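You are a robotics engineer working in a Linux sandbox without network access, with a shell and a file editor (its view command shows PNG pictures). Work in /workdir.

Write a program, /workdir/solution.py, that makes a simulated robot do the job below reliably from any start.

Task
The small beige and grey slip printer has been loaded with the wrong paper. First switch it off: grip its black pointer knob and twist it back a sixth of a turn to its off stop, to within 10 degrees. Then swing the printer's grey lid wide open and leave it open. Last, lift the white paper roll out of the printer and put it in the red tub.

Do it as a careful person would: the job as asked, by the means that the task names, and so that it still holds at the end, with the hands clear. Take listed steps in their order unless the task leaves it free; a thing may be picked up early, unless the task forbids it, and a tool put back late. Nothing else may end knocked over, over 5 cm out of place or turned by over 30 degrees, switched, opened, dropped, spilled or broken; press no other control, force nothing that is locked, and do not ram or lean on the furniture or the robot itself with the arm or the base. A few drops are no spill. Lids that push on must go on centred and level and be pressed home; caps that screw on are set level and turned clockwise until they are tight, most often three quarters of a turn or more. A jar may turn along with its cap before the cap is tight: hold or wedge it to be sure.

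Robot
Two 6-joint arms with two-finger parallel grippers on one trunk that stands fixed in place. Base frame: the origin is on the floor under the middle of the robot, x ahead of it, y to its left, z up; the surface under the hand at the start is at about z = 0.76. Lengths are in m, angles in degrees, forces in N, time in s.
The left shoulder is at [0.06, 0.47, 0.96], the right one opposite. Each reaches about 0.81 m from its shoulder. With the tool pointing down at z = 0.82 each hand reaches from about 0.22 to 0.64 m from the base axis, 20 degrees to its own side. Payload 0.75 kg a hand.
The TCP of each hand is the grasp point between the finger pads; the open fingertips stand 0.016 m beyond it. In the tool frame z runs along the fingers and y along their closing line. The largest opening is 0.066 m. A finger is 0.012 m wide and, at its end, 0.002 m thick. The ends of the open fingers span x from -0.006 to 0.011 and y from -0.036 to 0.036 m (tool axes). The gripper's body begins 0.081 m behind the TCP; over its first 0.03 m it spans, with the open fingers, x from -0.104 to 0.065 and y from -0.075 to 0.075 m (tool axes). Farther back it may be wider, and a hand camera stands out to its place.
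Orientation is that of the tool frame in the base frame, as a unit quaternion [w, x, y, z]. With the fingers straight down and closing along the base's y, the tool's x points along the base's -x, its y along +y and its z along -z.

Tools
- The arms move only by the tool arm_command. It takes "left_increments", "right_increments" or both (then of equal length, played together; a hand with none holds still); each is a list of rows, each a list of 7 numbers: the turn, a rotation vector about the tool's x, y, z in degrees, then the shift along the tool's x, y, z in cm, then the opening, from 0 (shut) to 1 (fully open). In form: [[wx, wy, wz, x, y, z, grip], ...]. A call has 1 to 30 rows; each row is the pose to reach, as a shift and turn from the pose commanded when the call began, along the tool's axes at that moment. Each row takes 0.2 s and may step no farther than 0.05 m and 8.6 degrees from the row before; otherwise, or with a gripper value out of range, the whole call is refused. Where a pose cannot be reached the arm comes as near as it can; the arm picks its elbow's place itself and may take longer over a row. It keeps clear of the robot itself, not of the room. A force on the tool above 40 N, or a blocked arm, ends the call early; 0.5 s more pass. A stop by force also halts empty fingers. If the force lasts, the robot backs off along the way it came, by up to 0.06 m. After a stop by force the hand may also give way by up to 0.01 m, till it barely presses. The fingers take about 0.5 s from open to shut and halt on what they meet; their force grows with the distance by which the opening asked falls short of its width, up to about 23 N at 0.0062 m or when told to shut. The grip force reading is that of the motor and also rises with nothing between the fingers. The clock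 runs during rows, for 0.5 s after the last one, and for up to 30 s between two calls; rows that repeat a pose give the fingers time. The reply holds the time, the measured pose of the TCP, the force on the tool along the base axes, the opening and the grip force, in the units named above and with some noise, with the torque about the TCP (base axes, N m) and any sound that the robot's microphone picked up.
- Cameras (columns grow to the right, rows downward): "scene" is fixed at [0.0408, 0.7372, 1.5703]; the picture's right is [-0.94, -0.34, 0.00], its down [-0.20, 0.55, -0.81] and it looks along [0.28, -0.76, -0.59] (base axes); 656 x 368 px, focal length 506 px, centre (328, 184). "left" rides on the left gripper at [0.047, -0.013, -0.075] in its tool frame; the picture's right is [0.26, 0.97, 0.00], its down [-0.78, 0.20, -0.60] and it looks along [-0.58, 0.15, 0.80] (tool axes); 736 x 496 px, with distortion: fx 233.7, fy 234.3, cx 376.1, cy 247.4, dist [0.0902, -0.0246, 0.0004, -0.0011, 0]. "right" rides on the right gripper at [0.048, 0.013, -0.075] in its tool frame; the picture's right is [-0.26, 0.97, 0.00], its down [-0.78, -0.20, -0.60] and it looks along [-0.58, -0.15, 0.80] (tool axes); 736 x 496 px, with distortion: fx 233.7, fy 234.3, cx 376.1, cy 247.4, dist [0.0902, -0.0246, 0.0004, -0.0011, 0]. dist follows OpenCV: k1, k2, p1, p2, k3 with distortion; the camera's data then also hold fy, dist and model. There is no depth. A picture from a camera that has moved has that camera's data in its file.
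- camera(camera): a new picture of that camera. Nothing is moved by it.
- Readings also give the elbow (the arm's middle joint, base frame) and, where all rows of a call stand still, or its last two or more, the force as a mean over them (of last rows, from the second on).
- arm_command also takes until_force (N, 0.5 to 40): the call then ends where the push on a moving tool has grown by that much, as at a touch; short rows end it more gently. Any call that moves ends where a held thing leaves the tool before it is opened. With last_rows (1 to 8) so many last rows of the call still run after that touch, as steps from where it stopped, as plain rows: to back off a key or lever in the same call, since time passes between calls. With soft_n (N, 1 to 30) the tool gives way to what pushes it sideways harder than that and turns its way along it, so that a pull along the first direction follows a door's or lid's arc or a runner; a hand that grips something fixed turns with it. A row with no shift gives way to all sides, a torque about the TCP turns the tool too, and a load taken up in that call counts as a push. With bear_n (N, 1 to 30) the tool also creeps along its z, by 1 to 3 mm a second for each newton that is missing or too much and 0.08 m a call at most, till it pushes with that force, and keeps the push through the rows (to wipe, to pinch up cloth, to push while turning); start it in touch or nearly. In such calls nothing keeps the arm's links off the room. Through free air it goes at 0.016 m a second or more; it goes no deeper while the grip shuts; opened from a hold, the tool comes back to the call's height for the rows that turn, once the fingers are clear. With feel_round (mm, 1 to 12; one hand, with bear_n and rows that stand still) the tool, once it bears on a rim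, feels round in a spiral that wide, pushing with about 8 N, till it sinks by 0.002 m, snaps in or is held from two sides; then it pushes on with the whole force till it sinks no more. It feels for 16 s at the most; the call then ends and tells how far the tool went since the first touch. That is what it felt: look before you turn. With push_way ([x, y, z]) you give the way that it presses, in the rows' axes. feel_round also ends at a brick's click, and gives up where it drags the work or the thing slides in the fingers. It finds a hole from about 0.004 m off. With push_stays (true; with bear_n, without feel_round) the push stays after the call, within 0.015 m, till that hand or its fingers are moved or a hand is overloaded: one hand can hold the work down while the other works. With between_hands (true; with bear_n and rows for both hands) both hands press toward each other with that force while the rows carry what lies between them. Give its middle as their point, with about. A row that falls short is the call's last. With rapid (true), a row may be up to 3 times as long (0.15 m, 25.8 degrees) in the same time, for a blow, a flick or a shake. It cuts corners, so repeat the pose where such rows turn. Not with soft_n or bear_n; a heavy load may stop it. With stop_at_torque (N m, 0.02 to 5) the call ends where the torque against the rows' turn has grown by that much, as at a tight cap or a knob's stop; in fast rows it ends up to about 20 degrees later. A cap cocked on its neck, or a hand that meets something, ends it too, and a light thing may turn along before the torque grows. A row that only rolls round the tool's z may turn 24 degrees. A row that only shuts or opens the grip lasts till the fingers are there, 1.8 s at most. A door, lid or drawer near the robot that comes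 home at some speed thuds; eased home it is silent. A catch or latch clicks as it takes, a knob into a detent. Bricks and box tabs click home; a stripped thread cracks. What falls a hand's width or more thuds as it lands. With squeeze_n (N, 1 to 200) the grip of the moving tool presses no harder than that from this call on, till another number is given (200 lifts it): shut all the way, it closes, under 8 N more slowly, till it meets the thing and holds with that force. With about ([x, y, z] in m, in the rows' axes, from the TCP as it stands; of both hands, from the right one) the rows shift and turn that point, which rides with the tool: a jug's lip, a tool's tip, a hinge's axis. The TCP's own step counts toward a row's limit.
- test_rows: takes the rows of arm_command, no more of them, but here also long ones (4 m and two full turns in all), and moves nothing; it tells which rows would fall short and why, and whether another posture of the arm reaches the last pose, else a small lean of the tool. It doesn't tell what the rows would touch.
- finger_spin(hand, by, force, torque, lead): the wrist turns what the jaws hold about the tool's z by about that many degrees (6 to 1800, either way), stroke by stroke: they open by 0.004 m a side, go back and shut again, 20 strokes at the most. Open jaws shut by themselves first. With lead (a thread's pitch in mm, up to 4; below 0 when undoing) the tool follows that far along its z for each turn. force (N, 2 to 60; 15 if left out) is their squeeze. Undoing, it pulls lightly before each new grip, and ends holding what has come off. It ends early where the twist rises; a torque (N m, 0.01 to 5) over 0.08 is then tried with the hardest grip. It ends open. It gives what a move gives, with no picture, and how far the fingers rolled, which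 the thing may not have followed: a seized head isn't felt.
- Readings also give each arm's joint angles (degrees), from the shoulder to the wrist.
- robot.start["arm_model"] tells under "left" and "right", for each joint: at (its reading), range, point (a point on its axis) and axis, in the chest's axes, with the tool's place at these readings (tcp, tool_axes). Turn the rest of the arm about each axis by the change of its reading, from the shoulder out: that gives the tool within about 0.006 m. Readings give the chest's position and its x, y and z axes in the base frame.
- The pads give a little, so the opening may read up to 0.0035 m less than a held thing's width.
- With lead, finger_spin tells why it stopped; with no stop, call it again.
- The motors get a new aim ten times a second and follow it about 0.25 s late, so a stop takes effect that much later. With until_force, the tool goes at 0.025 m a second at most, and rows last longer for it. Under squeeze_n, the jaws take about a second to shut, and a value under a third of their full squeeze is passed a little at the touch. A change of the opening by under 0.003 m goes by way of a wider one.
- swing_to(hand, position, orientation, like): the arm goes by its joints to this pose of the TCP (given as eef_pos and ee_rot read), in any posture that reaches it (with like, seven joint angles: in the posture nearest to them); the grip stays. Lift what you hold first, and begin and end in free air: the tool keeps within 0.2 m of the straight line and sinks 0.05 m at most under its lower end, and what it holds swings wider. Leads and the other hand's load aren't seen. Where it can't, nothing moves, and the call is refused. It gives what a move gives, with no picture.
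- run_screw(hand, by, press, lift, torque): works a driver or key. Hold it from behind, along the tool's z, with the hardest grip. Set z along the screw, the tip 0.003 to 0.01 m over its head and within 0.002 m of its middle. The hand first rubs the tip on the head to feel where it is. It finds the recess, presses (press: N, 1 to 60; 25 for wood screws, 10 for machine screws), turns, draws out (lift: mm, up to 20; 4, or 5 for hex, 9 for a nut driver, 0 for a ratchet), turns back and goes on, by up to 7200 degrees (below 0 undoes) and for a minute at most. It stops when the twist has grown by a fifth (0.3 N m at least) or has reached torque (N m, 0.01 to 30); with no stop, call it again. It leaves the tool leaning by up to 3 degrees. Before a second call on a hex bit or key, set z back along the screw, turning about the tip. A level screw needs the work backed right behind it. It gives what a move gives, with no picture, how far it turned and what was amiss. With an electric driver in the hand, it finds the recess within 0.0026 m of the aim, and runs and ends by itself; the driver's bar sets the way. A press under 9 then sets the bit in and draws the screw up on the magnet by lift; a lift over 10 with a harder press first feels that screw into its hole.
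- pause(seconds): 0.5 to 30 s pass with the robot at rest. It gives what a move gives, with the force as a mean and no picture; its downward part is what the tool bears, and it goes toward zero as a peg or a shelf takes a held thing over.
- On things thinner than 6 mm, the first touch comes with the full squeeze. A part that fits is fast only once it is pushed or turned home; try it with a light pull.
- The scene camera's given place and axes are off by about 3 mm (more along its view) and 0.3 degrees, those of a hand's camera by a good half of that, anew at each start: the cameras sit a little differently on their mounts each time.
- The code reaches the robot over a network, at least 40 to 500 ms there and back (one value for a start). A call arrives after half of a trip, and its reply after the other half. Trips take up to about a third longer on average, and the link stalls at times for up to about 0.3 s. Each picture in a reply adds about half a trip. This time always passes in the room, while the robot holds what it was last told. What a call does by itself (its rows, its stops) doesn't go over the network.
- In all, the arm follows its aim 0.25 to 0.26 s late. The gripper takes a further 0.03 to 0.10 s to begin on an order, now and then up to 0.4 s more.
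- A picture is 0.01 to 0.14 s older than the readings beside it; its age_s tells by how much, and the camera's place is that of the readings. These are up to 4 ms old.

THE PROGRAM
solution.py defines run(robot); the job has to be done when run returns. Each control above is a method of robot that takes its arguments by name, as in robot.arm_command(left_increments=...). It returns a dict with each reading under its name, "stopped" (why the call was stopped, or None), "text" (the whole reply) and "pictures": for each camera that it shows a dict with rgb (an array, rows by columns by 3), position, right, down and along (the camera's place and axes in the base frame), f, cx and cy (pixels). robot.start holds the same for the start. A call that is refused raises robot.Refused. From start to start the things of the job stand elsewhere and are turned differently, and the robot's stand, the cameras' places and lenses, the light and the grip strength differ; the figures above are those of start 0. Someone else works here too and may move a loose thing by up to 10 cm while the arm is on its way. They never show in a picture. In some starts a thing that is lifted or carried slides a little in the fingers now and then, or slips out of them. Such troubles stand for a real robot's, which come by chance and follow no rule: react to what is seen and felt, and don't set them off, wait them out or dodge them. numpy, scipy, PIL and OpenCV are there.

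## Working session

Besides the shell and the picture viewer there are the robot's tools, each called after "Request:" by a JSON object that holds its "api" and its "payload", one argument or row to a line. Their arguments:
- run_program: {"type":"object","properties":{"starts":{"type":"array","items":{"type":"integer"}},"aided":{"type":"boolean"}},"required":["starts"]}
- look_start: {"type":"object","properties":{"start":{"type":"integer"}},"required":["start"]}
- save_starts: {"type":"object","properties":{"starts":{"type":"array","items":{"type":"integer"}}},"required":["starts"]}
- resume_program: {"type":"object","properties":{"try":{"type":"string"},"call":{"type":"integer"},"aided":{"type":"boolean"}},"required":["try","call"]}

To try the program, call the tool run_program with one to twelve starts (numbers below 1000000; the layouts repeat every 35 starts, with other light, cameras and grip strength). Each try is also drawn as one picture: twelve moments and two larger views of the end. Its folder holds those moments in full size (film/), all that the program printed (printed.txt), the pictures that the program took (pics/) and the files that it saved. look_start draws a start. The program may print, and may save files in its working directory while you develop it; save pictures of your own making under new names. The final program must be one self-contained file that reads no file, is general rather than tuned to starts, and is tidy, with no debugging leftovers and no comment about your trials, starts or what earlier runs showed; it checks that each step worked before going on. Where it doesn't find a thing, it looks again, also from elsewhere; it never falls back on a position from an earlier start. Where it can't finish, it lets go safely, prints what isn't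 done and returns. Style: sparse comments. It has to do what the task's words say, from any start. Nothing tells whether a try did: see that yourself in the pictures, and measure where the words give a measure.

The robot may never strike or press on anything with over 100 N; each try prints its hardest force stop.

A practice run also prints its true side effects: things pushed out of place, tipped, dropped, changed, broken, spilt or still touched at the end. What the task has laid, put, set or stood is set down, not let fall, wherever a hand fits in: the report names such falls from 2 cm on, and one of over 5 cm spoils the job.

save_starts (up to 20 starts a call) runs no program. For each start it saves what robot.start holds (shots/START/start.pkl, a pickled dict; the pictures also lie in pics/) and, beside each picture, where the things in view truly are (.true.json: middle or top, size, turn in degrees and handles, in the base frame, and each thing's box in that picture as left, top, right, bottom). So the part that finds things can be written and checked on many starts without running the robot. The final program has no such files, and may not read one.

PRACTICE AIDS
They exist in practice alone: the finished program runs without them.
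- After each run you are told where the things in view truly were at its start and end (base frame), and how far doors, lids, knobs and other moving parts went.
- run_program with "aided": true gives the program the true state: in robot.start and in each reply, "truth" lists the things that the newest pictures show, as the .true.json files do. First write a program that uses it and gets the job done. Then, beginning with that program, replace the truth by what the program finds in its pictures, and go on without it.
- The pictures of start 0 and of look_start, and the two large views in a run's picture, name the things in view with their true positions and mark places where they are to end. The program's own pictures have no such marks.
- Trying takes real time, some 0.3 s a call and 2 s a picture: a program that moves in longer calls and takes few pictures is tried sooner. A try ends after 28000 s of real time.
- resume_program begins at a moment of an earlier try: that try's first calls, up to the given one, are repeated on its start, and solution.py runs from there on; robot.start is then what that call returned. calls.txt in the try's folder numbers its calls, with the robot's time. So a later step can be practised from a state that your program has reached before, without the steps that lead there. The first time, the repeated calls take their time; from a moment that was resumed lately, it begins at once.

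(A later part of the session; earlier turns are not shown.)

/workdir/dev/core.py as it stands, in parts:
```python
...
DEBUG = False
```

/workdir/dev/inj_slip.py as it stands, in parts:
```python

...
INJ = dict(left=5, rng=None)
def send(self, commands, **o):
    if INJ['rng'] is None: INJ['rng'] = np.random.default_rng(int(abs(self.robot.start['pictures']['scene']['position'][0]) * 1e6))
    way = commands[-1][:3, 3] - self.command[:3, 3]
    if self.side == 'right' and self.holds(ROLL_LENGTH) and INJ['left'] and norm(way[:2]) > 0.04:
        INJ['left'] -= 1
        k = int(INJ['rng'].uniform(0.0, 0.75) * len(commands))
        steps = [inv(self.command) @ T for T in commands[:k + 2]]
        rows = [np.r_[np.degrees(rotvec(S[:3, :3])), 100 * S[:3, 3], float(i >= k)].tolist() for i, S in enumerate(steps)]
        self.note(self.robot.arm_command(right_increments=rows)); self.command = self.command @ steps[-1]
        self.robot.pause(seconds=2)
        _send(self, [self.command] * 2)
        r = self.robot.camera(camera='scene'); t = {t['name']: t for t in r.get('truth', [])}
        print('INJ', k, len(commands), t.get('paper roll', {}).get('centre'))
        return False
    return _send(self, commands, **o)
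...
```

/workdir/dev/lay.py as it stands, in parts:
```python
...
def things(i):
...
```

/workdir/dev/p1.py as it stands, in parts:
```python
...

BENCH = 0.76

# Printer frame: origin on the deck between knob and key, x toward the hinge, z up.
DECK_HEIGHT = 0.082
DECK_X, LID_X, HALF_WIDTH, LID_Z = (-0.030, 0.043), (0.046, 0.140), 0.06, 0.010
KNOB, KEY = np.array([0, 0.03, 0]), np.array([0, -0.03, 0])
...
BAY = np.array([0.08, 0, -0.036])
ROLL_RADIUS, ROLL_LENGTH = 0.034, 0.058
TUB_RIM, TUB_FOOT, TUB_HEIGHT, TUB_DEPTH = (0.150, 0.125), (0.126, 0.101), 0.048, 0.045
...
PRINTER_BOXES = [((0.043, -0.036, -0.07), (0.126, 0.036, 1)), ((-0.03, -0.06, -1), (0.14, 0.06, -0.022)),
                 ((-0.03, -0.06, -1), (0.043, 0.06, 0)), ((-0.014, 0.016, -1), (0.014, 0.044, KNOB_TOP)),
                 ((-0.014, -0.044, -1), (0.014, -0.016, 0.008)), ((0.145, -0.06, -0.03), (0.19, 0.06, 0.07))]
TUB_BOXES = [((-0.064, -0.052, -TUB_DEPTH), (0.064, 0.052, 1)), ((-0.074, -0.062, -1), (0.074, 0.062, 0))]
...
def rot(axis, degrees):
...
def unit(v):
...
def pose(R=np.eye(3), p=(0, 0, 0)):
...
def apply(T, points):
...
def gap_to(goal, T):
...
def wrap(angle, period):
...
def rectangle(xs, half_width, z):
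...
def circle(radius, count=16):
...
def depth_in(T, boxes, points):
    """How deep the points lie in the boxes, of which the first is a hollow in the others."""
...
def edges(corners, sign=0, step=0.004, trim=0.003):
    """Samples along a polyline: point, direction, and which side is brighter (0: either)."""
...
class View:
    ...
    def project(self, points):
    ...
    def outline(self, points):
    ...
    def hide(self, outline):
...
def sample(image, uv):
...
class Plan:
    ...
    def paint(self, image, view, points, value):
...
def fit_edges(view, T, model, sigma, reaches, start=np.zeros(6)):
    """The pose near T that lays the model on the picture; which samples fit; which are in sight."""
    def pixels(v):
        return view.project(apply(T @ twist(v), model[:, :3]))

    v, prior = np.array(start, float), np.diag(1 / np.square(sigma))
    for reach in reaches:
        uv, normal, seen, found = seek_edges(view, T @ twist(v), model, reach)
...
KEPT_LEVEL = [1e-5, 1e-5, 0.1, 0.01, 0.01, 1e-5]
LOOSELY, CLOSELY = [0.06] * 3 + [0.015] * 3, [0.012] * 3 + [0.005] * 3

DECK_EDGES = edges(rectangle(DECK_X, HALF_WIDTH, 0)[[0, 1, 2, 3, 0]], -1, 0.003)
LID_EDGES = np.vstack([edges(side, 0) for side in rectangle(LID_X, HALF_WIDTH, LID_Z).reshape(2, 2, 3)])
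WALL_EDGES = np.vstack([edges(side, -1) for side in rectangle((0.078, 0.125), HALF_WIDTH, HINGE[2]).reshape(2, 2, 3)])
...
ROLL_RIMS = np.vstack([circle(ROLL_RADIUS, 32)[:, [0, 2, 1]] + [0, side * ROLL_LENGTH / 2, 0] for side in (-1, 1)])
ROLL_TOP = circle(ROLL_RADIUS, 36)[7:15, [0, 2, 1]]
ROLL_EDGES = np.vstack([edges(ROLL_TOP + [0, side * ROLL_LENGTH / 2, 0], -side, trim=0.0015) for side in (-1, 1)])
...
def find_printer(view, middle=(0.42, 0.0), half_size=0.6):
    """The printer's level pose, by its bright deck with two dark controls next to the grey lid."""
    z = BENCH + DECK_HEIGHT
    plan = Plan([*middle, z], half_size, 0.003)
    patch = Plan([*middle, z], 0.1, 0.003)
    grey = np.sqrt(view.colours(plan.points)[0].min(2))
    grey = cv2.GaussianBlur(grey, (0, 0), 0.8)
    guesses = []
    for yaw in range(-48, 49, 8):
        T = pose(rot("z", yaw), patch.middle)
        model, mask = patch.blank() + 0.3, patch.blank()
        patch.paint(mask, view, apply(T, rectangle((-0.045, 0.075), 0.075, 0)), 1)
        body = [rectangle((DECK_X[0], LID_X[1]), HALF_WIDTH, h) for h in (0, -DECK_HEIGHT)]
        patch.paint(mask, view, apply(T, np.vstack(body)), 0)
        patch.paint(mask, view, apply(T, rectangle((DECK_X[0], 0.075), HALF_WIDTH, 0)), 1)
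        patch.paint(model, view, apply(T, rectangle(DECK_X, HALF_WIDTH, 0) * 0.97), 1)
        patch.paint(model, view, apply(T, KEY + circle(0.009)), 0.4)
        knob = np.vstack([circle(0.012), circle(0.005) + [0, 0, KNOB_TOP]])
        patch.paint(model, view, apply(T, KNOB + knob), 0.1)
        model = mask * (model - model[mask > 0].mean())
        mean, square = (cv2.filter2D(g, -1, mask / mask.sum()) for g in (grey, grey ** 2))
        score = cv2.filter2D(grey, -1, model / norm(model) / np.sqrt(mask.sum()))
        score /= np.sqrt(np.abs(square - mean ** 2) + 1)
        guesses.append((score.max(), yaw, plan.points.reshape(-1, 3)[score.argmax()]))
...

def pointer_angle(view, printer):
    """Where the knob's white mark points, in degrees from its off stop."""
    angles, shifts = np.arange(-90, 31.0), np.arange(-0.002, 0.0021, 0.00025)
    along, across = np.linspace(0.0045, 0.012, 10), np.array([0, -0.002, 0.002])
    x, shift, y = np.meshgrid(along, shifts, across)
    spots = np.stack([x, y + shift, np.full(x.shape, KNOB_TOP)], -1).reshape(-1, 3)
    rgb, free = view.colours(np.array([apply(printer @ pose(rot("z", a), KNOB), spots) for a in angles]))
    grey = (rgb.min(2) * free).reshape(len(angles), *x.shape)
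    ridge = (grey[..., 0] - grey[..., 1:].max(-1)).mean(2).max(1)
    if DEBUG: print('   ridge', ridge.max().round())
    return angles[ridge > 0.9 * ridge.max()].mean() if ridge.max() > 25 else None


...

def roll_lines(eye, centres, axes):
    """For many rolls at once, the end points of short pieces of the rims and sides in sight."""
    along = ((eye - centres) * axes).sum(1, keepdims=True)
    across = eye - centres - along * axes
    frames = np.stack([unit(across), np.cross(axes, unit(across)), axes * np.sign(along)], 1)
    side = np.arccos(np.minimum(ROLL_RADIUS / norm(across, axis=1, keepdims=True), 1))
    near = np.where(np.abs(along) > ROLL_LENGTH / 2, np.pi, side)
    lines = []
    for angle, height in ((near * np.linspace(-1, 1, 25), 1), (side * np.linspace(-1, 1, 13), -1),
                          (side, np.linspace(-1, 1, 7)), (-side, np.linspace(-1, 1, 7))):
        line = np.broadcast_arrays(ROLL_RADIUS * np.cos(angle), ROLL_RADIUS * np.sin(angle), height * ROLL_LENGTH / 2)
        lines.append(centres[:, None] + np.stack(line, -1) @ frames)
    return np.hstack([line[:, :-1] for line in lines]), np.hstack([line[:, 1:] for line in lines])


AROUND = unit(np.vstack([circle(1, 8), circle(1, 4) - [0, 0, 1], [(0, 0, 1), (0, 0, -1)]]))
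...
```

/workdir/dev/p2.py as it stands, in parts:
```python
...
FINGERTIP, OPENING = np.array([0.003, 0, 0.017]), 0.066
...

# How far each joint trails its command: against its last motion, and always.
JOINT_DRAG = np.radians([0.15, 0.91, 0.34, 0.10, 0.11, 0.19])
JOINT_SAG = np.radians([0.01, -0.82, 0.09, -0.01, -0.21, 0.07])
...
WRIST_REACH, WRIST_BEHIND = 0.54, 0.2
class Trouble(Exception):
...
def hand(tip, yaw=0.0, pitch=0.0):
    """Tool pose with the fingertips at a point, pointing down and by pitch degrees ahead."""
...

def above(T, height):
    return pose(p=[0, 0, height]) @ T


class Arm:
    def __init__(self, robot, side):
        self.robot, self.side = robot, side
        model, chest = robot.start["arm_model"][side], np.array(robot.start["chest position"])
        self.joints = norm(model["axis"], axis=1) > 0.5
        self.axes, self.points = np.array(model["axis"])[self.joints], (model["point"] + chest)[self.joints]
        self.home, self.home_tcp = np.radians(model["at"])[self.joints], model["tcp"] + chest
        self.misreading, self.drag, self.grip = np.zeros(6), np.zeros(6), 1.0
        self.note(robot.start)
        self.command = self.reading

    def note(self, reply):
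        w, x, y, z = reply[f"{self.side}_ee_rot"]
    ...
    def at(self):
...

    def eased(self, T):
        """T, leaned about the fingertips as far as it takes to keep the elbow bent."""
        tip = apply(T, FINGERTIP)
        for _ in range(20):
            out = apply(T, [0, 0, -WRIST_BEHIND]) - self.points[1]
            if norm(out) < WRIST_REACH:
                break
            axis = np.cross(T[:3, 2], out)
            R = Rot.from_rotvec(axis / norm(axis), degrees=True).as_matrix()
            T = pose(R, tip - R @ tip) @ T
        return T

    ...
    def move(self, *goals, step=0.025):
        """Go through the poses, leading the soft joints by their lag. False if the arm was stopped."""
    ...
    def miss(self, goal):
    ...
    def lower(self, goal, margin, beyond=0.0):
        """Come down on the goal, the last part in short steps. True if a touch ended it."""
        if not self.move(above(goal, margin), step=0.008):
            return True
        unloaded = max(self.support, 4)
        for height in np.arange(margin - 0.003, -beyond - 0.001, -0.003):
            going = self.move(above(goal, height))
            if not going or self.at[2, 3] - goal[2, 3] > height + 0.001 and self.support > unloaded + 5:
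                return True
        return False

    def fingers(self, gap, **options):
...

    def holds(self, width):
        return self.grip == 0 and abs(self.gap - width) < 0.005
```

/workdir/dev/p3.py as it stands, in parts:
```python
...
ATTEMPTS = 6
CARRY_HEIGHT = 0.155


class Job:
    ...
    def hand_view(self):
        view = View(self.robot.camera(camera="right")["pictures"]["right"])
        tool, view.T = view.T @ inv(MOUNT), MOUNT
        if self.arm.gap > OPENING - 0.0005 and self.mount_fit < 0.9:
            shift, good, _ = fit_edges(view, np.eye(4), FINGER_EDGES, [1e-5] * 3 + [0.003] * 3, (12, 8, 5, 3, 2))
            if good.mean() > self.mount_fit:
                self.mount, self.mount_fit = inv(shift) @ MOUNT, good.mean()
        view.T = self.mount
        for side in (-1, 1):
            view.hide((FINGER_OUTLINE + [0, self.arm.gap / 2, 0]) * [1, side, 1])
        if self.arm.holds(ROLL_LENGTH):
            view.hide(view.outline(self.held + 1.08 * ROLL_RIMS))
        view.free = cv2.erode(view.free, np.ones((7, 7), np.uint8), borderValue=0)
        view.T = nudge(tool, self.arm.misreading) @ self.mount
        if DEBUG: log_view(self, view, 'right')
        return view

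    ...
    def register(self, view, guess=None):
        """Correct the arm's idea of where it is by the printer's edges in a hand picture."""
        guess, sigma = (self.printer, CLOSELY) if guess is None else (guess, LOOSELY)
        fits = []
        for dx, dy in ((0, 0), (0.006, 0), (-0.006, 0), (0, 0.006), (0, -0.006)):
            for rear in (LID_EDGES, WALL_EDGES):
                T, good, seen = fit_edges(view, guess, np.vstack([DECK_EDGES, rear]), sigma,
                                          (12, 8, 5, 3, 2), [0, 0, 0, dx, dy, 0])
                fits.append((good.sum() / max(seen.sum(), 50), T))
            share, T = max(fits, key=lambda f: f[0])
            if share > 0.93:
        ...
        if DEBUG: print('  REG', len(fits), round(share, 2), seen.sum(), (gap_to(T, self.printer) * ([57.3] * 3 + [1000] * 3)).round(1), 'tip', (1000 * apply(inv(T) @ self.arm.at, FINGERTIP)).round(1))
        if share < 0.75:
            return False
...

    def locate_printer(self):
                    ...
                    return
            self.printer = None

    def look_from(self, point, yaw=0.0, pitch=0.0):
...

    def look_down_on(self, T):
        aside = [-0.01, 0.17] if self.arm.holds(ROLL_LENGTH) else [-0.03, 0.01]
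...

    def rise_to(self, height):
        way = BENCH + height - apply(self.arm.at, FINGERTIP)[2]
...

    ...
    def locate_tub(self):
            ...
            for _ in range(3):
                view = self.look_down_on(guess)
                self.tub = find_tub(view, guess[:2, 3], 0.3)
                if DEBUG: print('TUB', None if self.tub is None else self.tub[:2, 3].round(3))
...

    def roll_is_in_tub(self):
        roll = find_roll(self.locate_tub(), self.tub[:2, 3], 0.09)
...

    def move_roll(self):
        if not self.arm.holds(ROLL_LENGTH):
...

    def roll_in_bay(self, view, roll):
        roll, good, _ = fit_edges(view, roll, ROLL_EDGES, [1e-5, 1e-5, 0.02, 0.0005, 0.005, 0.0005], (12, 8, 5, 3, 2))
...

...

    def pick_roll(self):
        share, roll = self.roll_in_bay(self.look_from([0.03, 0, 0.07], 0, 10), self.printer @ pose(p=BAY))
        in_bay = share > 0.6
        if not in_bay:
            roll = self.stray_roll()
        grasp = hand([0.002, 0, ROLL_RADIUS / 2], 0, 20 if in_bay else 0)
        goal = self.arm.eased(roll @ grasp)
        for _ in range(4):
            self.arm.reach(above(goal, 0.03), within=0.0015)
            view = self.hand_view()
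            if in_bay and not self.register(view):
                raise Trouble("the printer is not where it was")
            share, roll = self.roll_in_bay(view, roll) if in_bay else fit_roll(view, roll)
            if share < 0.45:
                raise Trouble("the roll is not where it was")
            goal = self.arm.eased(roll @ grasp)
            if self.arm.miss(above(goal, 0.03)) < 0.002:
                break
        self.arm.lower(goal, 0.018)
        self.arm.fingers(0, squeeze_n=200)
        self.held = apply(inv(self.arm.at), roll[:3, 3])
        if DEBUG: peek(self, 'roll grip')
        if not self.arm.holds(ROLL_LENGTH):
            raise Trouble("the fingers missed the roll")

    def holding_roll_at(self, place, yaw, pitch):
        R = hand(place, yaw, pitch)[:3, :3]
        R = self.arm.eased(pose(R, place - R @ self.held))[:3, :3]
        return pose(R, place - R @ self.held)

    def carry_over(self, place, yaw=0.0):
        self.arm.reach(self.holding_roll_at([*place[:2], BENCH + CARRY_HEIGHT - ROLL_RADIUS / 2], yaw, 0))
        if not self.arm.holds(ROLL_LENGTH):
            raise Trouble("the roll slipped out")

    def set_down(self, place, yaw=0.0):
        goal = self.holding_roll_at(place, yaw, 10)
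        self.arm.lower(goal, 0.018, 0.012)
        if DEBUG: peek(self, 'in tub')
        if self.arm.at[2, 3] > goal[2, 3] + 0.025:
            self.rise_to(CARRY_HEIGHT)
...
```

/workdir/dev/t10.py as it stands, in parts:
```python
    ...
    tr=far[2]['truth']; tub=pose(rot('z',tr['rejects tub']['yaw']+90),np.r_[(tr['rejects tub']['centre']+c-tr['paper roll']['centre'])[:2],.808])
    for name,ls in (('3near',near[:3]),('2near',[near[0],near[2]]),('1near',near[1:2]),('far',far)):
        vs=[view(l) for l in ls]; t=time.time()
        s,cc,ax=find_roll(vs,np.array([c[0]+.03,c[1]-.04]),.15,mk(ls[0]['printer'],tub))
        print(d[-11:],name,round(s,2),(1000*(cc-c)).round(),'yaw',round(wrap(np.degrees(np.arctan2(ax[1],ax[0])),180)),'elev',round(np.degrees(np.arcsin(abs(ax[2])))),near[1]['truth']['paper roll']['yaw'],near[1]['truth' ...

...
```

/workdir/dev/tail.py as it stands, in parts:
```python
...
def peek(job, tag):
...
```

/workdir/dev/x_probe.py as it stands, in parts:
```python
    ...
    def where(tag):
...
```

View /workdir/dev/v.png

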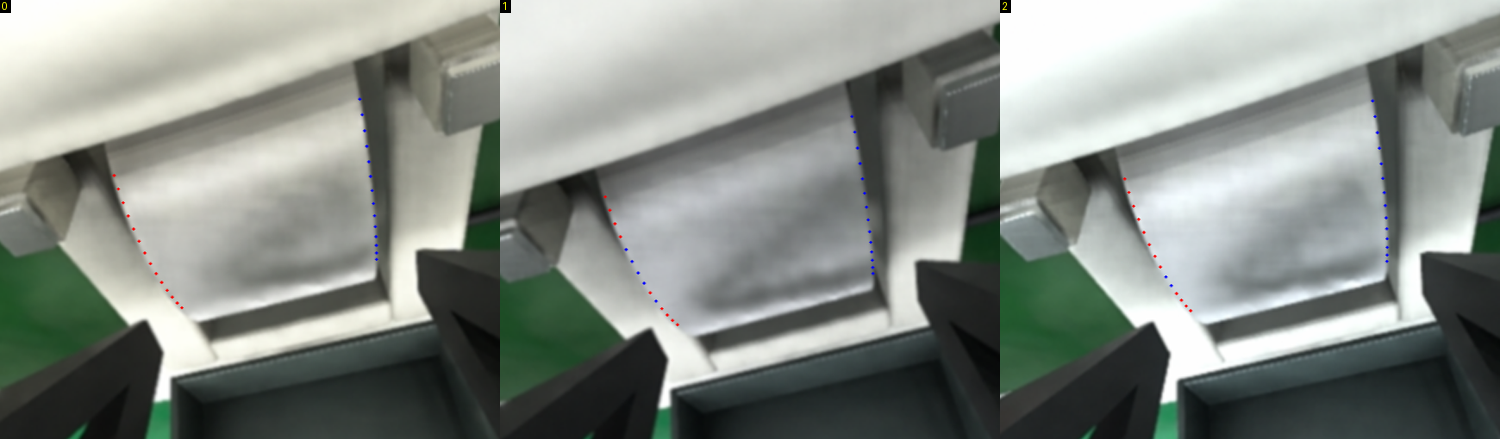

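```bash
cd /workdir/dev; python - <<'E'
s=open('p1.py').read()
a=s.index("def roll_lines(")
s=s[:a]+'''def roll_in_bay(view, roll):
    roll, good, _ = fit_edges(view, roll, ROLL_EDGES, [1e-5, 1e-5, 0.02, 0.0005, 0.005, 0.001], REACHES)
    if DEBUG: print('ROLL', good.mean().round(2), roll[:3, 3].round(4))
    return good.mean(), roll


def roll_lines(eye, centres, axes):
    """For many rolls at once, the ends of short pieces of the rims, sides and core in sight."""
    along = ((eye - centres) * axes).sum(1, keepdims=True)
    across = eye - centres - along * axes
    frames = np.stack([unit(across), np.cross(axes, unit(across)), axes * np.sign(along)], 1)
    side = np.arccos(np.minimum(ROLL_RADIUS / norm(across, axis=1, keepdims=True), 1))
    end_shows = np.abs(along) > ROLL_LENGTH / 2
    near, core = np.where(end_shows, np.pi, side), np.where(end_shows, CORE_RADIUS, ROLL_RADIUS)
    lines = []
    for radius, angle, height in ((ROLL_RADIUS, near * np.linspace(-1, 1, 25), 1), (core, near * np.linspace(-1, 1, 9), 1),
                                  (ROLL_RADIUS, side * np.linspace(-1, 1, 13), -1),
                                  (ROLL_RADIUS, side, np.linspace(-1, 1, 6)), (ROLL_RADIUS, -side, np.linspace(-1, 1, 6))):
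        line = np.broadcast_arrays(radius * np.cos(angle), radius * np.sin(angle), height * ROLL_LENGTH / 2)
        lines.append(centres[:, None] + np.stack(line, -1) @ frames)
    return np.hstack([line[:, :-1] for line in lines]), np.hstack([line[:, 1:] for line in lines])


class RollCues:
    """Where a picture is pale, and how far each pixel is from an edge, for every direction of edges."""

    def __init__(self, view):
        rgb = view.image / np.percentile(view.image, 98, axis=(0, 1))
        low, high = rgb.min(2), rgb.max(2) + 0.01
        self.view, self.pale = view, np.float32(np.clip(5 * low - 1.2, 0, 1) * np.clip(8 * low / high - 6, 0, 1))
        grey = cv2.GaussianBlur(view.image.min(2), (0, 0), 0.8)
        gx, gy = (cv2.Sobel(grey, cv2.CV_32F, *order, scale=10) for order in ((1, 0), (0, 1)))
        edge = cv2.Canny(np.int16(gx), np.int16(gy), 100, 200, L2gradient=True) > 0
        way = np.degrees(np.arctan2(gx, -gy))
        layers = [np.uint8(~edge | (np.abs(wrap(way - angle, 180)) > 14)) for angle in range(0, 180, 10)]
        self.distance = np.vstack([cv2.distanceTransform(layer, cv2.DIST_L2, 3) for layer in layers])

    def paleness(self, uv):
        return np.where(sample(self.view.free, uv) > 0, sample(self.pale, uv), 0.8)

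    def likeness(self, centres, axes, slack):
        view = self.view
        a, b = map(view.project, roll_lines(view.T[:3, 3], centres, axes))
        uv, middle, (du, dv) = (a + b) / 2, view.project(centres)[:, None], np.moveaxis(b - a, -1, 0)
        layer = np.round(np.degrees(np.arctan2(dv, du)) / 10) % 18
        distance = sample(self.distance, uv + layer[..., None] * [0, len(self.pale)])
        reach = 1 + slack * view.focal[0] / norm(centres.mean(0) - view.T[:3, 3])
        edge = np.where(sample(view.free, uv) > 0, 1 / (1 + (distance / reach) ** 2), 0.6)
        score = edge + self.paleness(middle + (0.92 - slack / ROLL_RADIUS) * (uv - middle)) - 1
        return np.average(score, axis=1, weights=np.hypot(du, dv) + 1e-9)


def climb(likeness, centres, axes, slacks):
    """Improve the guesses by ever smaller random steps; the best likeness, and that pose with y along the axis."""
    for slack, count in zip(slacks, np.geomspace(len(centres) / 4, 10, len(slacks)).astype(int)):
        jitter = slack * RANDOM.normal(size=(2, len(centres), 2 + 600 // len(centres), 3))
        jitter[:, :, 0] = 0
        centres, axes = centres[:, None] + 0.6 * jitter[0], unit(axes[:, None] + 1.5 * jitter[1] / ROLL_RADIUS)
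        scores = likeness(centres.reshape(-1, 3), axes.reshape(-1, 3), slack).reshape(len(centres), -1)
        kept = np.argsort(-scores.max(1))[:count]
        centres, axes = centres[kept, scores.argmax(1)[kept]], axes[kept, scores.argmax(1)[kept]]
    x = unit(np.cross(axes[0], UP))
    if DEBUG: print('   climb', round(float(scores.max()), 2), centres[0].round(3), axes[0].round(2))
    return scores.max(), pose(np.c_[x, axes[0], np.cross(x, axes[0])], centres[0])


def find_roll(views, middle, half_size, sunk):
    """A roll in any pose in which it rests on something; sunk tells how deep points lie in solid things."""
    def likeness(centres, axes, slack):
        sides = ROLL_RADIUS * unit(np.cross(axes[:, None], np.cross(AROUND, axes[:, None])))
        ends = ROLL_LENGTH / 2 * axes[:, None] * np.sign(axes @ AROUND.T)[..., None]
        misfit = np.abs(sunk(centres[:, None] + np.hstack([sides, ends, sides + ends])).max(1))
        score = np.mean([cue.likeness(centres, axes, slack) for cue in cues], 0)
        return score - 20 * (misfit - slack - 0.007).clip(0)

    cues = [RollCues(view) for view in views]
    centres = RANDOM.uniform([*(middle - half_size), BENCH + 0.025], [*(middle + half_size), BENCH + 0.12], (30000, 3))
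    insides = centres[:, None] + 0.023 * AROUND
    scores = sum(cue.paleness(cue.view.project(insides)).mean(1) for cue in cues) - (sunk(insides).max(1) > 0.002)
    centres = centres[np.argsort(RANDOM.uniform(0, 0.3, len(scores)) - scores)[:6000]]
    return climb(likeness, centres, unit(RANDOM.normal(size=centres.shape)), np.geomspace(0.005, 0.0012, 28))


def refit_roll(view, roll):
    shifts, turns = RANDOM.normal(size=(2, 1000, 3))
    return climb(RollCues(view).likeness, roll[:3, 3] + 0.004 * shifts, unit(roll[:3, 1] + 0.05 * turns),
                 np.geomspace(0.0015, 0.0004, 14))
'''
s=s.replace("BENCH = 0.76\n","BENCH = 0.76\nUP = np.array([0, 0, 1.0])\nRANDOM = np.random.default_rng(0)\n")
s=s.replace("ROLL_RADIUS, ROLL_LENGTH = 0.034, 0.058","ROLL_RADIUS, ROLL_LENGTH, CORE_RADIUS = 0.034, 0.058, 0.0085")
s=s.replace("ROLL_TOP = ","AROUND = unit(np.vstack([circle(1, 8), circle(1, 4) - UP, UP, -UP]))\nROLL_TOP = ")
s=s.replace("LOOSELY, CLOSELY = [0.06] * 3 + [0.015] * 3, [0.012] * 3 + [0.005] * 3\n","LOOSELY, CLOSELY = [0.06] * 3 + [0.015] * 3, [0.012] * 3 + [0.005] * 3\nREACHES = (12, 8, 5, 3, 2)\n")
s=s.replace("LID_EDGES = ","KEY_EDGES = edges(KEY + circle(0.00825, 10)[[*range(10), 0]] + [0, 0, 0.004], 1, trim=0.001)\nLID_EDGES = ")
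s=s.replace('''        patch.paint(mask, view, apply(T, rectangle((DECK_X[0], 0.075), HALF_WIDTH, 0)), 1)
''','''        patch.paint(mask, view, apply(T, rectangle(DECK_X, HALF_WIDTH, 0)), 1)
''')
s=s.replace("two dark controls next to the grey lid.","two dark controls.")
s=s.replace('''def pointer_angle(''','''def fit_printer(view, guess, sigma):
    """The share of the printer's edges that fit, with its lid shut or open, and its pose."""
    fits = []
    for dx, dy in ((0, 0), (0.006, 0), (-0.006, 0), (0, 0.006), (0, -0.006)):
        for rear in (LID_EDGES, WALL_EDGES):
            model = np.vstack([DECK_EDGES, KEY_EDGES, rear])
            T, good, seen = fit_edges(view, guess, model, sigma, REACHES, [0, 0, 0, dx, dy, 0])
            # The deck's rear edge may not stand out against the white bay.
            excused = seen & ~good & (model[:, 0] == DECK_X[1])
            fits.append((good.sum() / max(seen.sum() - 0.6 * excused.sum(), 50), T))
        best = max(fits, key=lambda fit: fit[0])
        if best[0] > 0.93:
            break
    return best


def pointer_angle(''')
open('p1.py','w').write(s)

s=open('p2.py').read()
s=s.replace('''def above(T, height):
    return pose(p=[0, 0, height]) @ T
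''','''def above(T, height):
    """T drawn back as steeply as is possible without a shift along the fingers' closing line."""
    return pose(p=height * unit(UP - T[2, 1] * T[:3, 1])) @ T


def grasps(roll):
    """Tool poses with a handicap. The roll is wider than the hand, so its side is gripped off the middle."""
    for spin in range(0, 360, 10):
        for flip in (0, 180):
            T = roll @ pose(rot("y", spin))
            yield T @ hand([0, 0, ROLL_RADIUS / 2], flip), 0
            for lean in range(-110, 111, 10):
                sine = np.sin(np.radians(lean))
                tip = pose(rot("x", -lean), [0, 0.013 * sine, 0.011 + 0.007 * abs(sine)])
                yield T @ tip @ hand([0, 0, 0], flip + 90), 30
''')
s=s.replace('''
# How far each joint''','''HAND_HULL = edges([(0.023, 0.073, -0.065), (0.011, 0.036, 0.016), (-0.006, 0.036, 0.016), (-0.022, 0.073, -0.065),
                   (-0.104, 0.05, -0.081), (0.065, 0.05, -0.081), (0.065, 0, -0.06)], step=0.008, trim=0)[:, :3]
HAND_HULL = np.vstack([HAND_HULL, HAND_HULL * [1, -1, 1]])

# How far each joint''')
s=s.replace('''            going = self.move(above(goal, height))
            if not going or self.at[2, 3] - goal[2, 3] > height + 0.001 and self.support > unloaded + 5:
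''','''            stage = above(goal, height)
            if not self.move(stage) or self.at[2, 3] > stage[2, 3] + 0.001 and self.support > unloaded + 5:
''')
s=s.replace('''    def holds(self, width):
        return self.grip == 0 and abs(self.gap - width) < 0.005
''','''    def holds(self, width):
        return self.grip == 0 and abs(self.gap - width) < 0.005

    def holds_roll(self):
        return self.grip == 0 and self.gap > ROLL_LENGTH - 0.008
''')
open('p2.py','w').write(s)

s=open('p3.py').read()
s=s.replace("self.arm.holds(ROLL_LENGTH)","self.arm.holds_roll()")
s=s.replace("(12, 8, 5, 3, 2))\n            if good.mean() > self","REACHES)\n            if good.mean() > self")
s=s.replace("view.hide(view.outline(self.held + 1.08 * ROLL_RIMS))","view.hide(view.outline(apply(self.held, 1.08 * ROLL_RIMS)))")
a=s.index("        guess, sigma = (self.printer"); b=s.index("        if share < 0.75")
s=s[:a]+'''        share, T = fit_printer(view, self.printer, CLOSELY) if guess is None else fit_printer(view, guess, LOOSELY)
        if DEBUG: print('  REG', round(share, 2), (gap_to(T, self.printer) * ([57.3] * 3 + [1000] * 3)).round(1), 'tip', (1000 * apply(inv(T) @ self.arm.at, FINGERTIP)).round(1))
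'''+s[b:]
s=s.replace('''                return view
        raise Trouble("the printer is not where it was")
''','''                return view
        self.printer = None
        raise Trouble("the printer is not where it was")
''')
a=s.index("    def look_down_on"); b=s.index("    def rise_to")
s=s[:a]+'''    def look_down_on(self, place):
        aside = [-0.01, 0.17] if self.arm.holds_roll() else [-0.03, 0.01]
        self.arm.reach(self.arm.eased(hand([*np.clip(place[:2] + aside, *WITHIN_REACH), BENCH + LOOK_HEIGHT])))
        return self.hand_view()

'''+s[b:]
s=s.replace("CARRY_HEIGHT = 0.155\n","CARRY_HEIGHT, LOOK_HEIGHT = 0.155, 0.215\nWITHIN_REACH = (0.2, -0.55), (0.52, 0.06)\n")
s=s.replace("view = self.look_down_on(guess)\n","view = self.look_down_on(guess[:3, 3])\n")
a=s.index("    def roll_is_in_tub"); b=s.index("    def move_roll")
s=s[:a]+'''    def sunk(self, points):
        solids = [depth_in(T, boxes, points) for T, boxes in ((self.printer, PRINTER_BOXES), (self.tub, TUB_BOXES))
                  if T is not None]
        return np.max([BENCH - points[..., 2], *solids], 0)

    def roll_is_in_tub(self):
        view = self.locate_tub()
        if self.arm.holds_roll():
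            return False
        score, roll = find_roll([view], self.tub[:2, 3], 0.08, self.sunk)
        x, y, z = apply(inv(self.tub), roll[:3, 3])
        if DEBUG: print('IN', round(float(score), 2), np.round([x, y, z], 3))
        return score > 0.5 and abs(x) < TUB_FOOT[0] / 2 - 0.01 and abs(y) < TUB_FOOT[1] / 2 - 0.01 and z < 0.005

'''+s[b:]
a=s.index("    def roll_in_bay"); b=s.index("    def holding_roll_at")
s=s[:a]+'''    def pick_roll(self):
        share, roll = roll_in_bay(self.look_from([0.03, 0, 0.07], 0, 10), self.printer @ pose(p=BAY))
        seated = share > 0.75
        if not seated:
            roll = self.locate_stray_roll()
        goal = self.grasp_of(roll, seated)
        if not seated:
            self.arm.reach(pose(goal[:3, :3], [*above(goal, 0.06)[:2, 3], BENCH + LOOK_HEIGHT]), above(goal, 0.06))
        for _ in range(4):
            self.arm.reach(above(goal, 0.03), within=0.0015, step=0.012)
            view = self.hand_view()
            if seated:
                self.register(view)
            share, roll = roll_in_bay(view, roll) if seated else refit_roll(view, roll)
            if share < 0.35:
                raise Trouble("the roll is not where it was")
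            goal = self.grasp_of(roll, seated)
            if self.arm.miss(above(goal, 0.03)) < 0.002:
                break
        self.arm.lower(goal, 0.021)
        self.arm.fingers(0, squeeze_n=200)
        self.held = inv(self.arm.at) @ roll
        if DEBUG: peek(self, 'roll grip')
        if not self.arm.holds_roll():
            raise Trouble("the fingers missed the roll")

    def locate_stray_roll(self):
        middle = (apply(self.printer, BAY) + self.tub[:3, 3])[:2] / 2
        for place in middle + [(0, 0), (0, 0.15), (-0.12, 0.05), (0.1, -0.05), (0, -0.15)]:
            for half_size in (0.17, 0.07):
                views = [self.look_down_on(place + [0, dy]) for dy in (0.05, -0.05, 0)]
                score, roll = find_roll(views, place, half_size, self.sunk)
                if score < 0.4:
                    break
                if score > 0.55 and norm(roll[:2, 3] - place) < 0.06:
                    return roll
                place = roll[:2, 3]
        raise Trouble("the roll is not to be seen")

    def grasp_of(self, roll, seated):
        def cost(grasp):
            T, handicap = grasp
            lean, turn = np.degrees([np.arccos(-T[2, 2].clip(-1, 1)), norm(gap_to(T, self.arm.at)[:3])])
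            if lean > 50 or T[1, 1] < -0.3:
                return np.inf
            crowding = self.sunk(np.vstack([apply(above(T, h), HAND_HULL) for h in (0, 0.02, 0.04)])).max() + 0.005
            return handicap + lean + 0.2 * turn + 8000 * max(crowding, 0) + 1000 * max(self.arm.stretch(T), 0)

        if seated:
            return self.arm.eased(roll @ hand([0.002, 0, ROLL_RADIUS / 2], 0, 20))
        if DEBUG: g = min(grasps(roll), key=cost); print('GRASP', round(cost(g)), g[1], g[0][:3, 1].round(2), g[0][:3, 2].round(2), self.sunk(apply(g[0], HAND_HULL)).max().round(3))
        return min(grasps(roll), key=cost)[0]

'''+s[b:]
s=s.replace("place - R @ self.held))","place - R @ self.held[:3, 3]))").replace("return pose(R, place - R @ self.held)","return pose(R, place - R @ self.held[:3, 3])")
s=s.replace('''            self.printer = None
            self.rise_to(0.2)''','''            self.rise_to(LOOK_HEIGHT)''')
open('p3.py','w').write(s)
s=open('p2.py').read()
a=s.index("    def eased"); b=s.index("    def send")
s=s[:a]+'''    def stretch(self, T):
        return norm(apply(T, [0, 0, -WRIST_BEHIND]) - self.points[1]) - WRIST_REACH

    def eased(self, T):
        """T, leaned about the fingertips as far as it takes to keep the elbow bent."""
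        tip = apply(T, FINGERTIP)
        for _ in range(20):
            if self.stretch(T) < 0:
                break
            R = Rot.from_rotvec(unit(np.cross(T[:3, 2], tip - self.points[1])), degrees=True).as_matrix()
            T = pose(R, tip - R @ tip) @ T
        return T

'''+s[b:]
open('p2.py','w').write(s)
s=open('inj_slip.py').read().replace("self.holds(ROLL_LENGTH)","self.holds_roll()"); open('inj_slip.py','w').write(s)
s=open('t10.py').read()
s=s.replace("s,cc,ax=find_roll(","s,T=find_roll(").replace("        print(d[-11:],name","        cc,ax=T[:3,3],T[:3,1]\n        print(d[-11:],name").replace("('2near',[near[0],near[2]]),","")
s=s[:s.index("  ims=[]")]; open('t10.py','w').write(s)
E
python build.py dev; python t10.py; cd ..; python dev/t8.py
```

```text
dev 999 lines
015_start65 3near 0.86 [-0.  0.  3.] yaw -47 elev 88 -46.0 90 3.4 [0.73, 0.87, 0.64]
015_start65 1near 0.87 [ 7. -4.  4.] yaw -33 elev 70 -46.0 90 1.7 [0.66]
015_start65 far 0.62 [-3.  1.  8.] yaw 40 elev 88 -46.0 90 3.3 [0.38, 0.46, 0.72]
016_start60 3near 0.78 [-1.  1.  1.] yaw -88 elev 3 -90.0 10 3.1 [0.36, 0.8, 0.51]
016_start60 1near 0.93 [-0. -2. -1.] yaw 90 elev 3 -90.0 10 1.8 [0.79]
016_start60 far 0.53 [-0.  0.  2.] yaw -90 elev 1 -90.0 10 3.3 [0.49, -0.22, 0.81]
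018_start63 3near 0.77 [-2. -0.  1.] yaw 89 elev 59 -90.0 57 3.1 [0.59, 0.76, 0.49]
018_start63 1near 0.9 [-1. -0. -2.] yaw -87 elev 58 -90.0 57 1.8 [0.74]
018_start63 far 0.57 [ 26.  94. -20.] yaw 1 elev 45 -90.0 57 3.1 [0.6, 0.4, 0.55]
019_start67 3near 0.61 [-2.  1. -1.] yaw -89 elev 44 -90.0 48 3.2 [0.46, 0.53, 0.21]
019_start67 1near 0.76 [-2.  2. -2.] yaw 89 elev 43 -90.0 48 2.2 [0.57]
019_start67 far 0.46 [ 14.  26. -15.] yaw -87 elev 4 -90.0 48 4.1 [0.49, 0.34, 0.39]
55 [0.   0.31 0.   0.79 0.9  1.12 0.58] [119.    17.24   0.65   0.85   1.    30.1    1.  ]multiprocessing.pool.RemoteTraceback: 
"""
Traceback (most recent call last):
  File "/workdir/dev/t8.py", line 19, in first
    A,o=cap(find_printer,v,P[:2,3],.25)
                           ~^^^^^^
TypeError: 'NoneType' object is not subscriptable
"""

The above exception was the direct cause of the following exception:

Traceback (most recent call last):
  File "/workdir/dev/t8.py", line 27, in <module>
    R=np.array(p.map(first,[d for d in sorted(glob.glob('/workdir/runs/0*')) if d.split('/')[-1]>'010'])); print(len(R),np.nanmin(R,0).round(2),np.nanmax(R,0).round(2))
               ~~~~~^^^^^^^^^^^^^^^^^^^^^^^^^^^^^^^^^^^^^^^^^^^^^^^^^^^^^^^^^^^^^^^^^^^^^^^^^^^^^^^^^^^^
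TypeError: 'NoneType' object is not subscriptable
```

```bash
cd /workdir; ls; ls runs | tail -20; wc -l dev/p1.py dev/p2.py dev/p3.py dev/tail.py; cat dev/build.py
```

```text
dev
dev_bak1
pics
runs
shots
solution.py
start0
012_start48
012_start50
012_start52
012_start53
012_start55
012_start56
012_start59
012_start60
012_start62
014_start55
014_start60
014_start63
014_start65
014_start66
014_start67
015_start65
016_start60
017_start55
018_start63
019_start67
  452 dev/p1.py
  169 dev/p2.py
  336 dev/p3.py
   41 dev/tail.py
  998 total
import sys,re
mode=sys.argv[1] if len(sys.argv)>1 else 'dev'
s=''.join(open(f'/workdir/dev/p{i}.py').read() for i in (1,2,3))
open('/workdir/dev/core.py','w').write(s+'\nDEBUG = False\n')
if mode=='final':
    s=''.join(l for l in s.splitlines(True) if 'DEBUG' not in l)
else:
    s+=open('/workdir/dev/tail.py').read()+f"PEEK = {mode=='peek'}\n"
    for f in sys.argv[2:]: s+=open(f).read()
open('/workdir/solution.py','w').write(s); compile(s,'s','exec'); print(mode,len(s.splitlines()),'lines')
```

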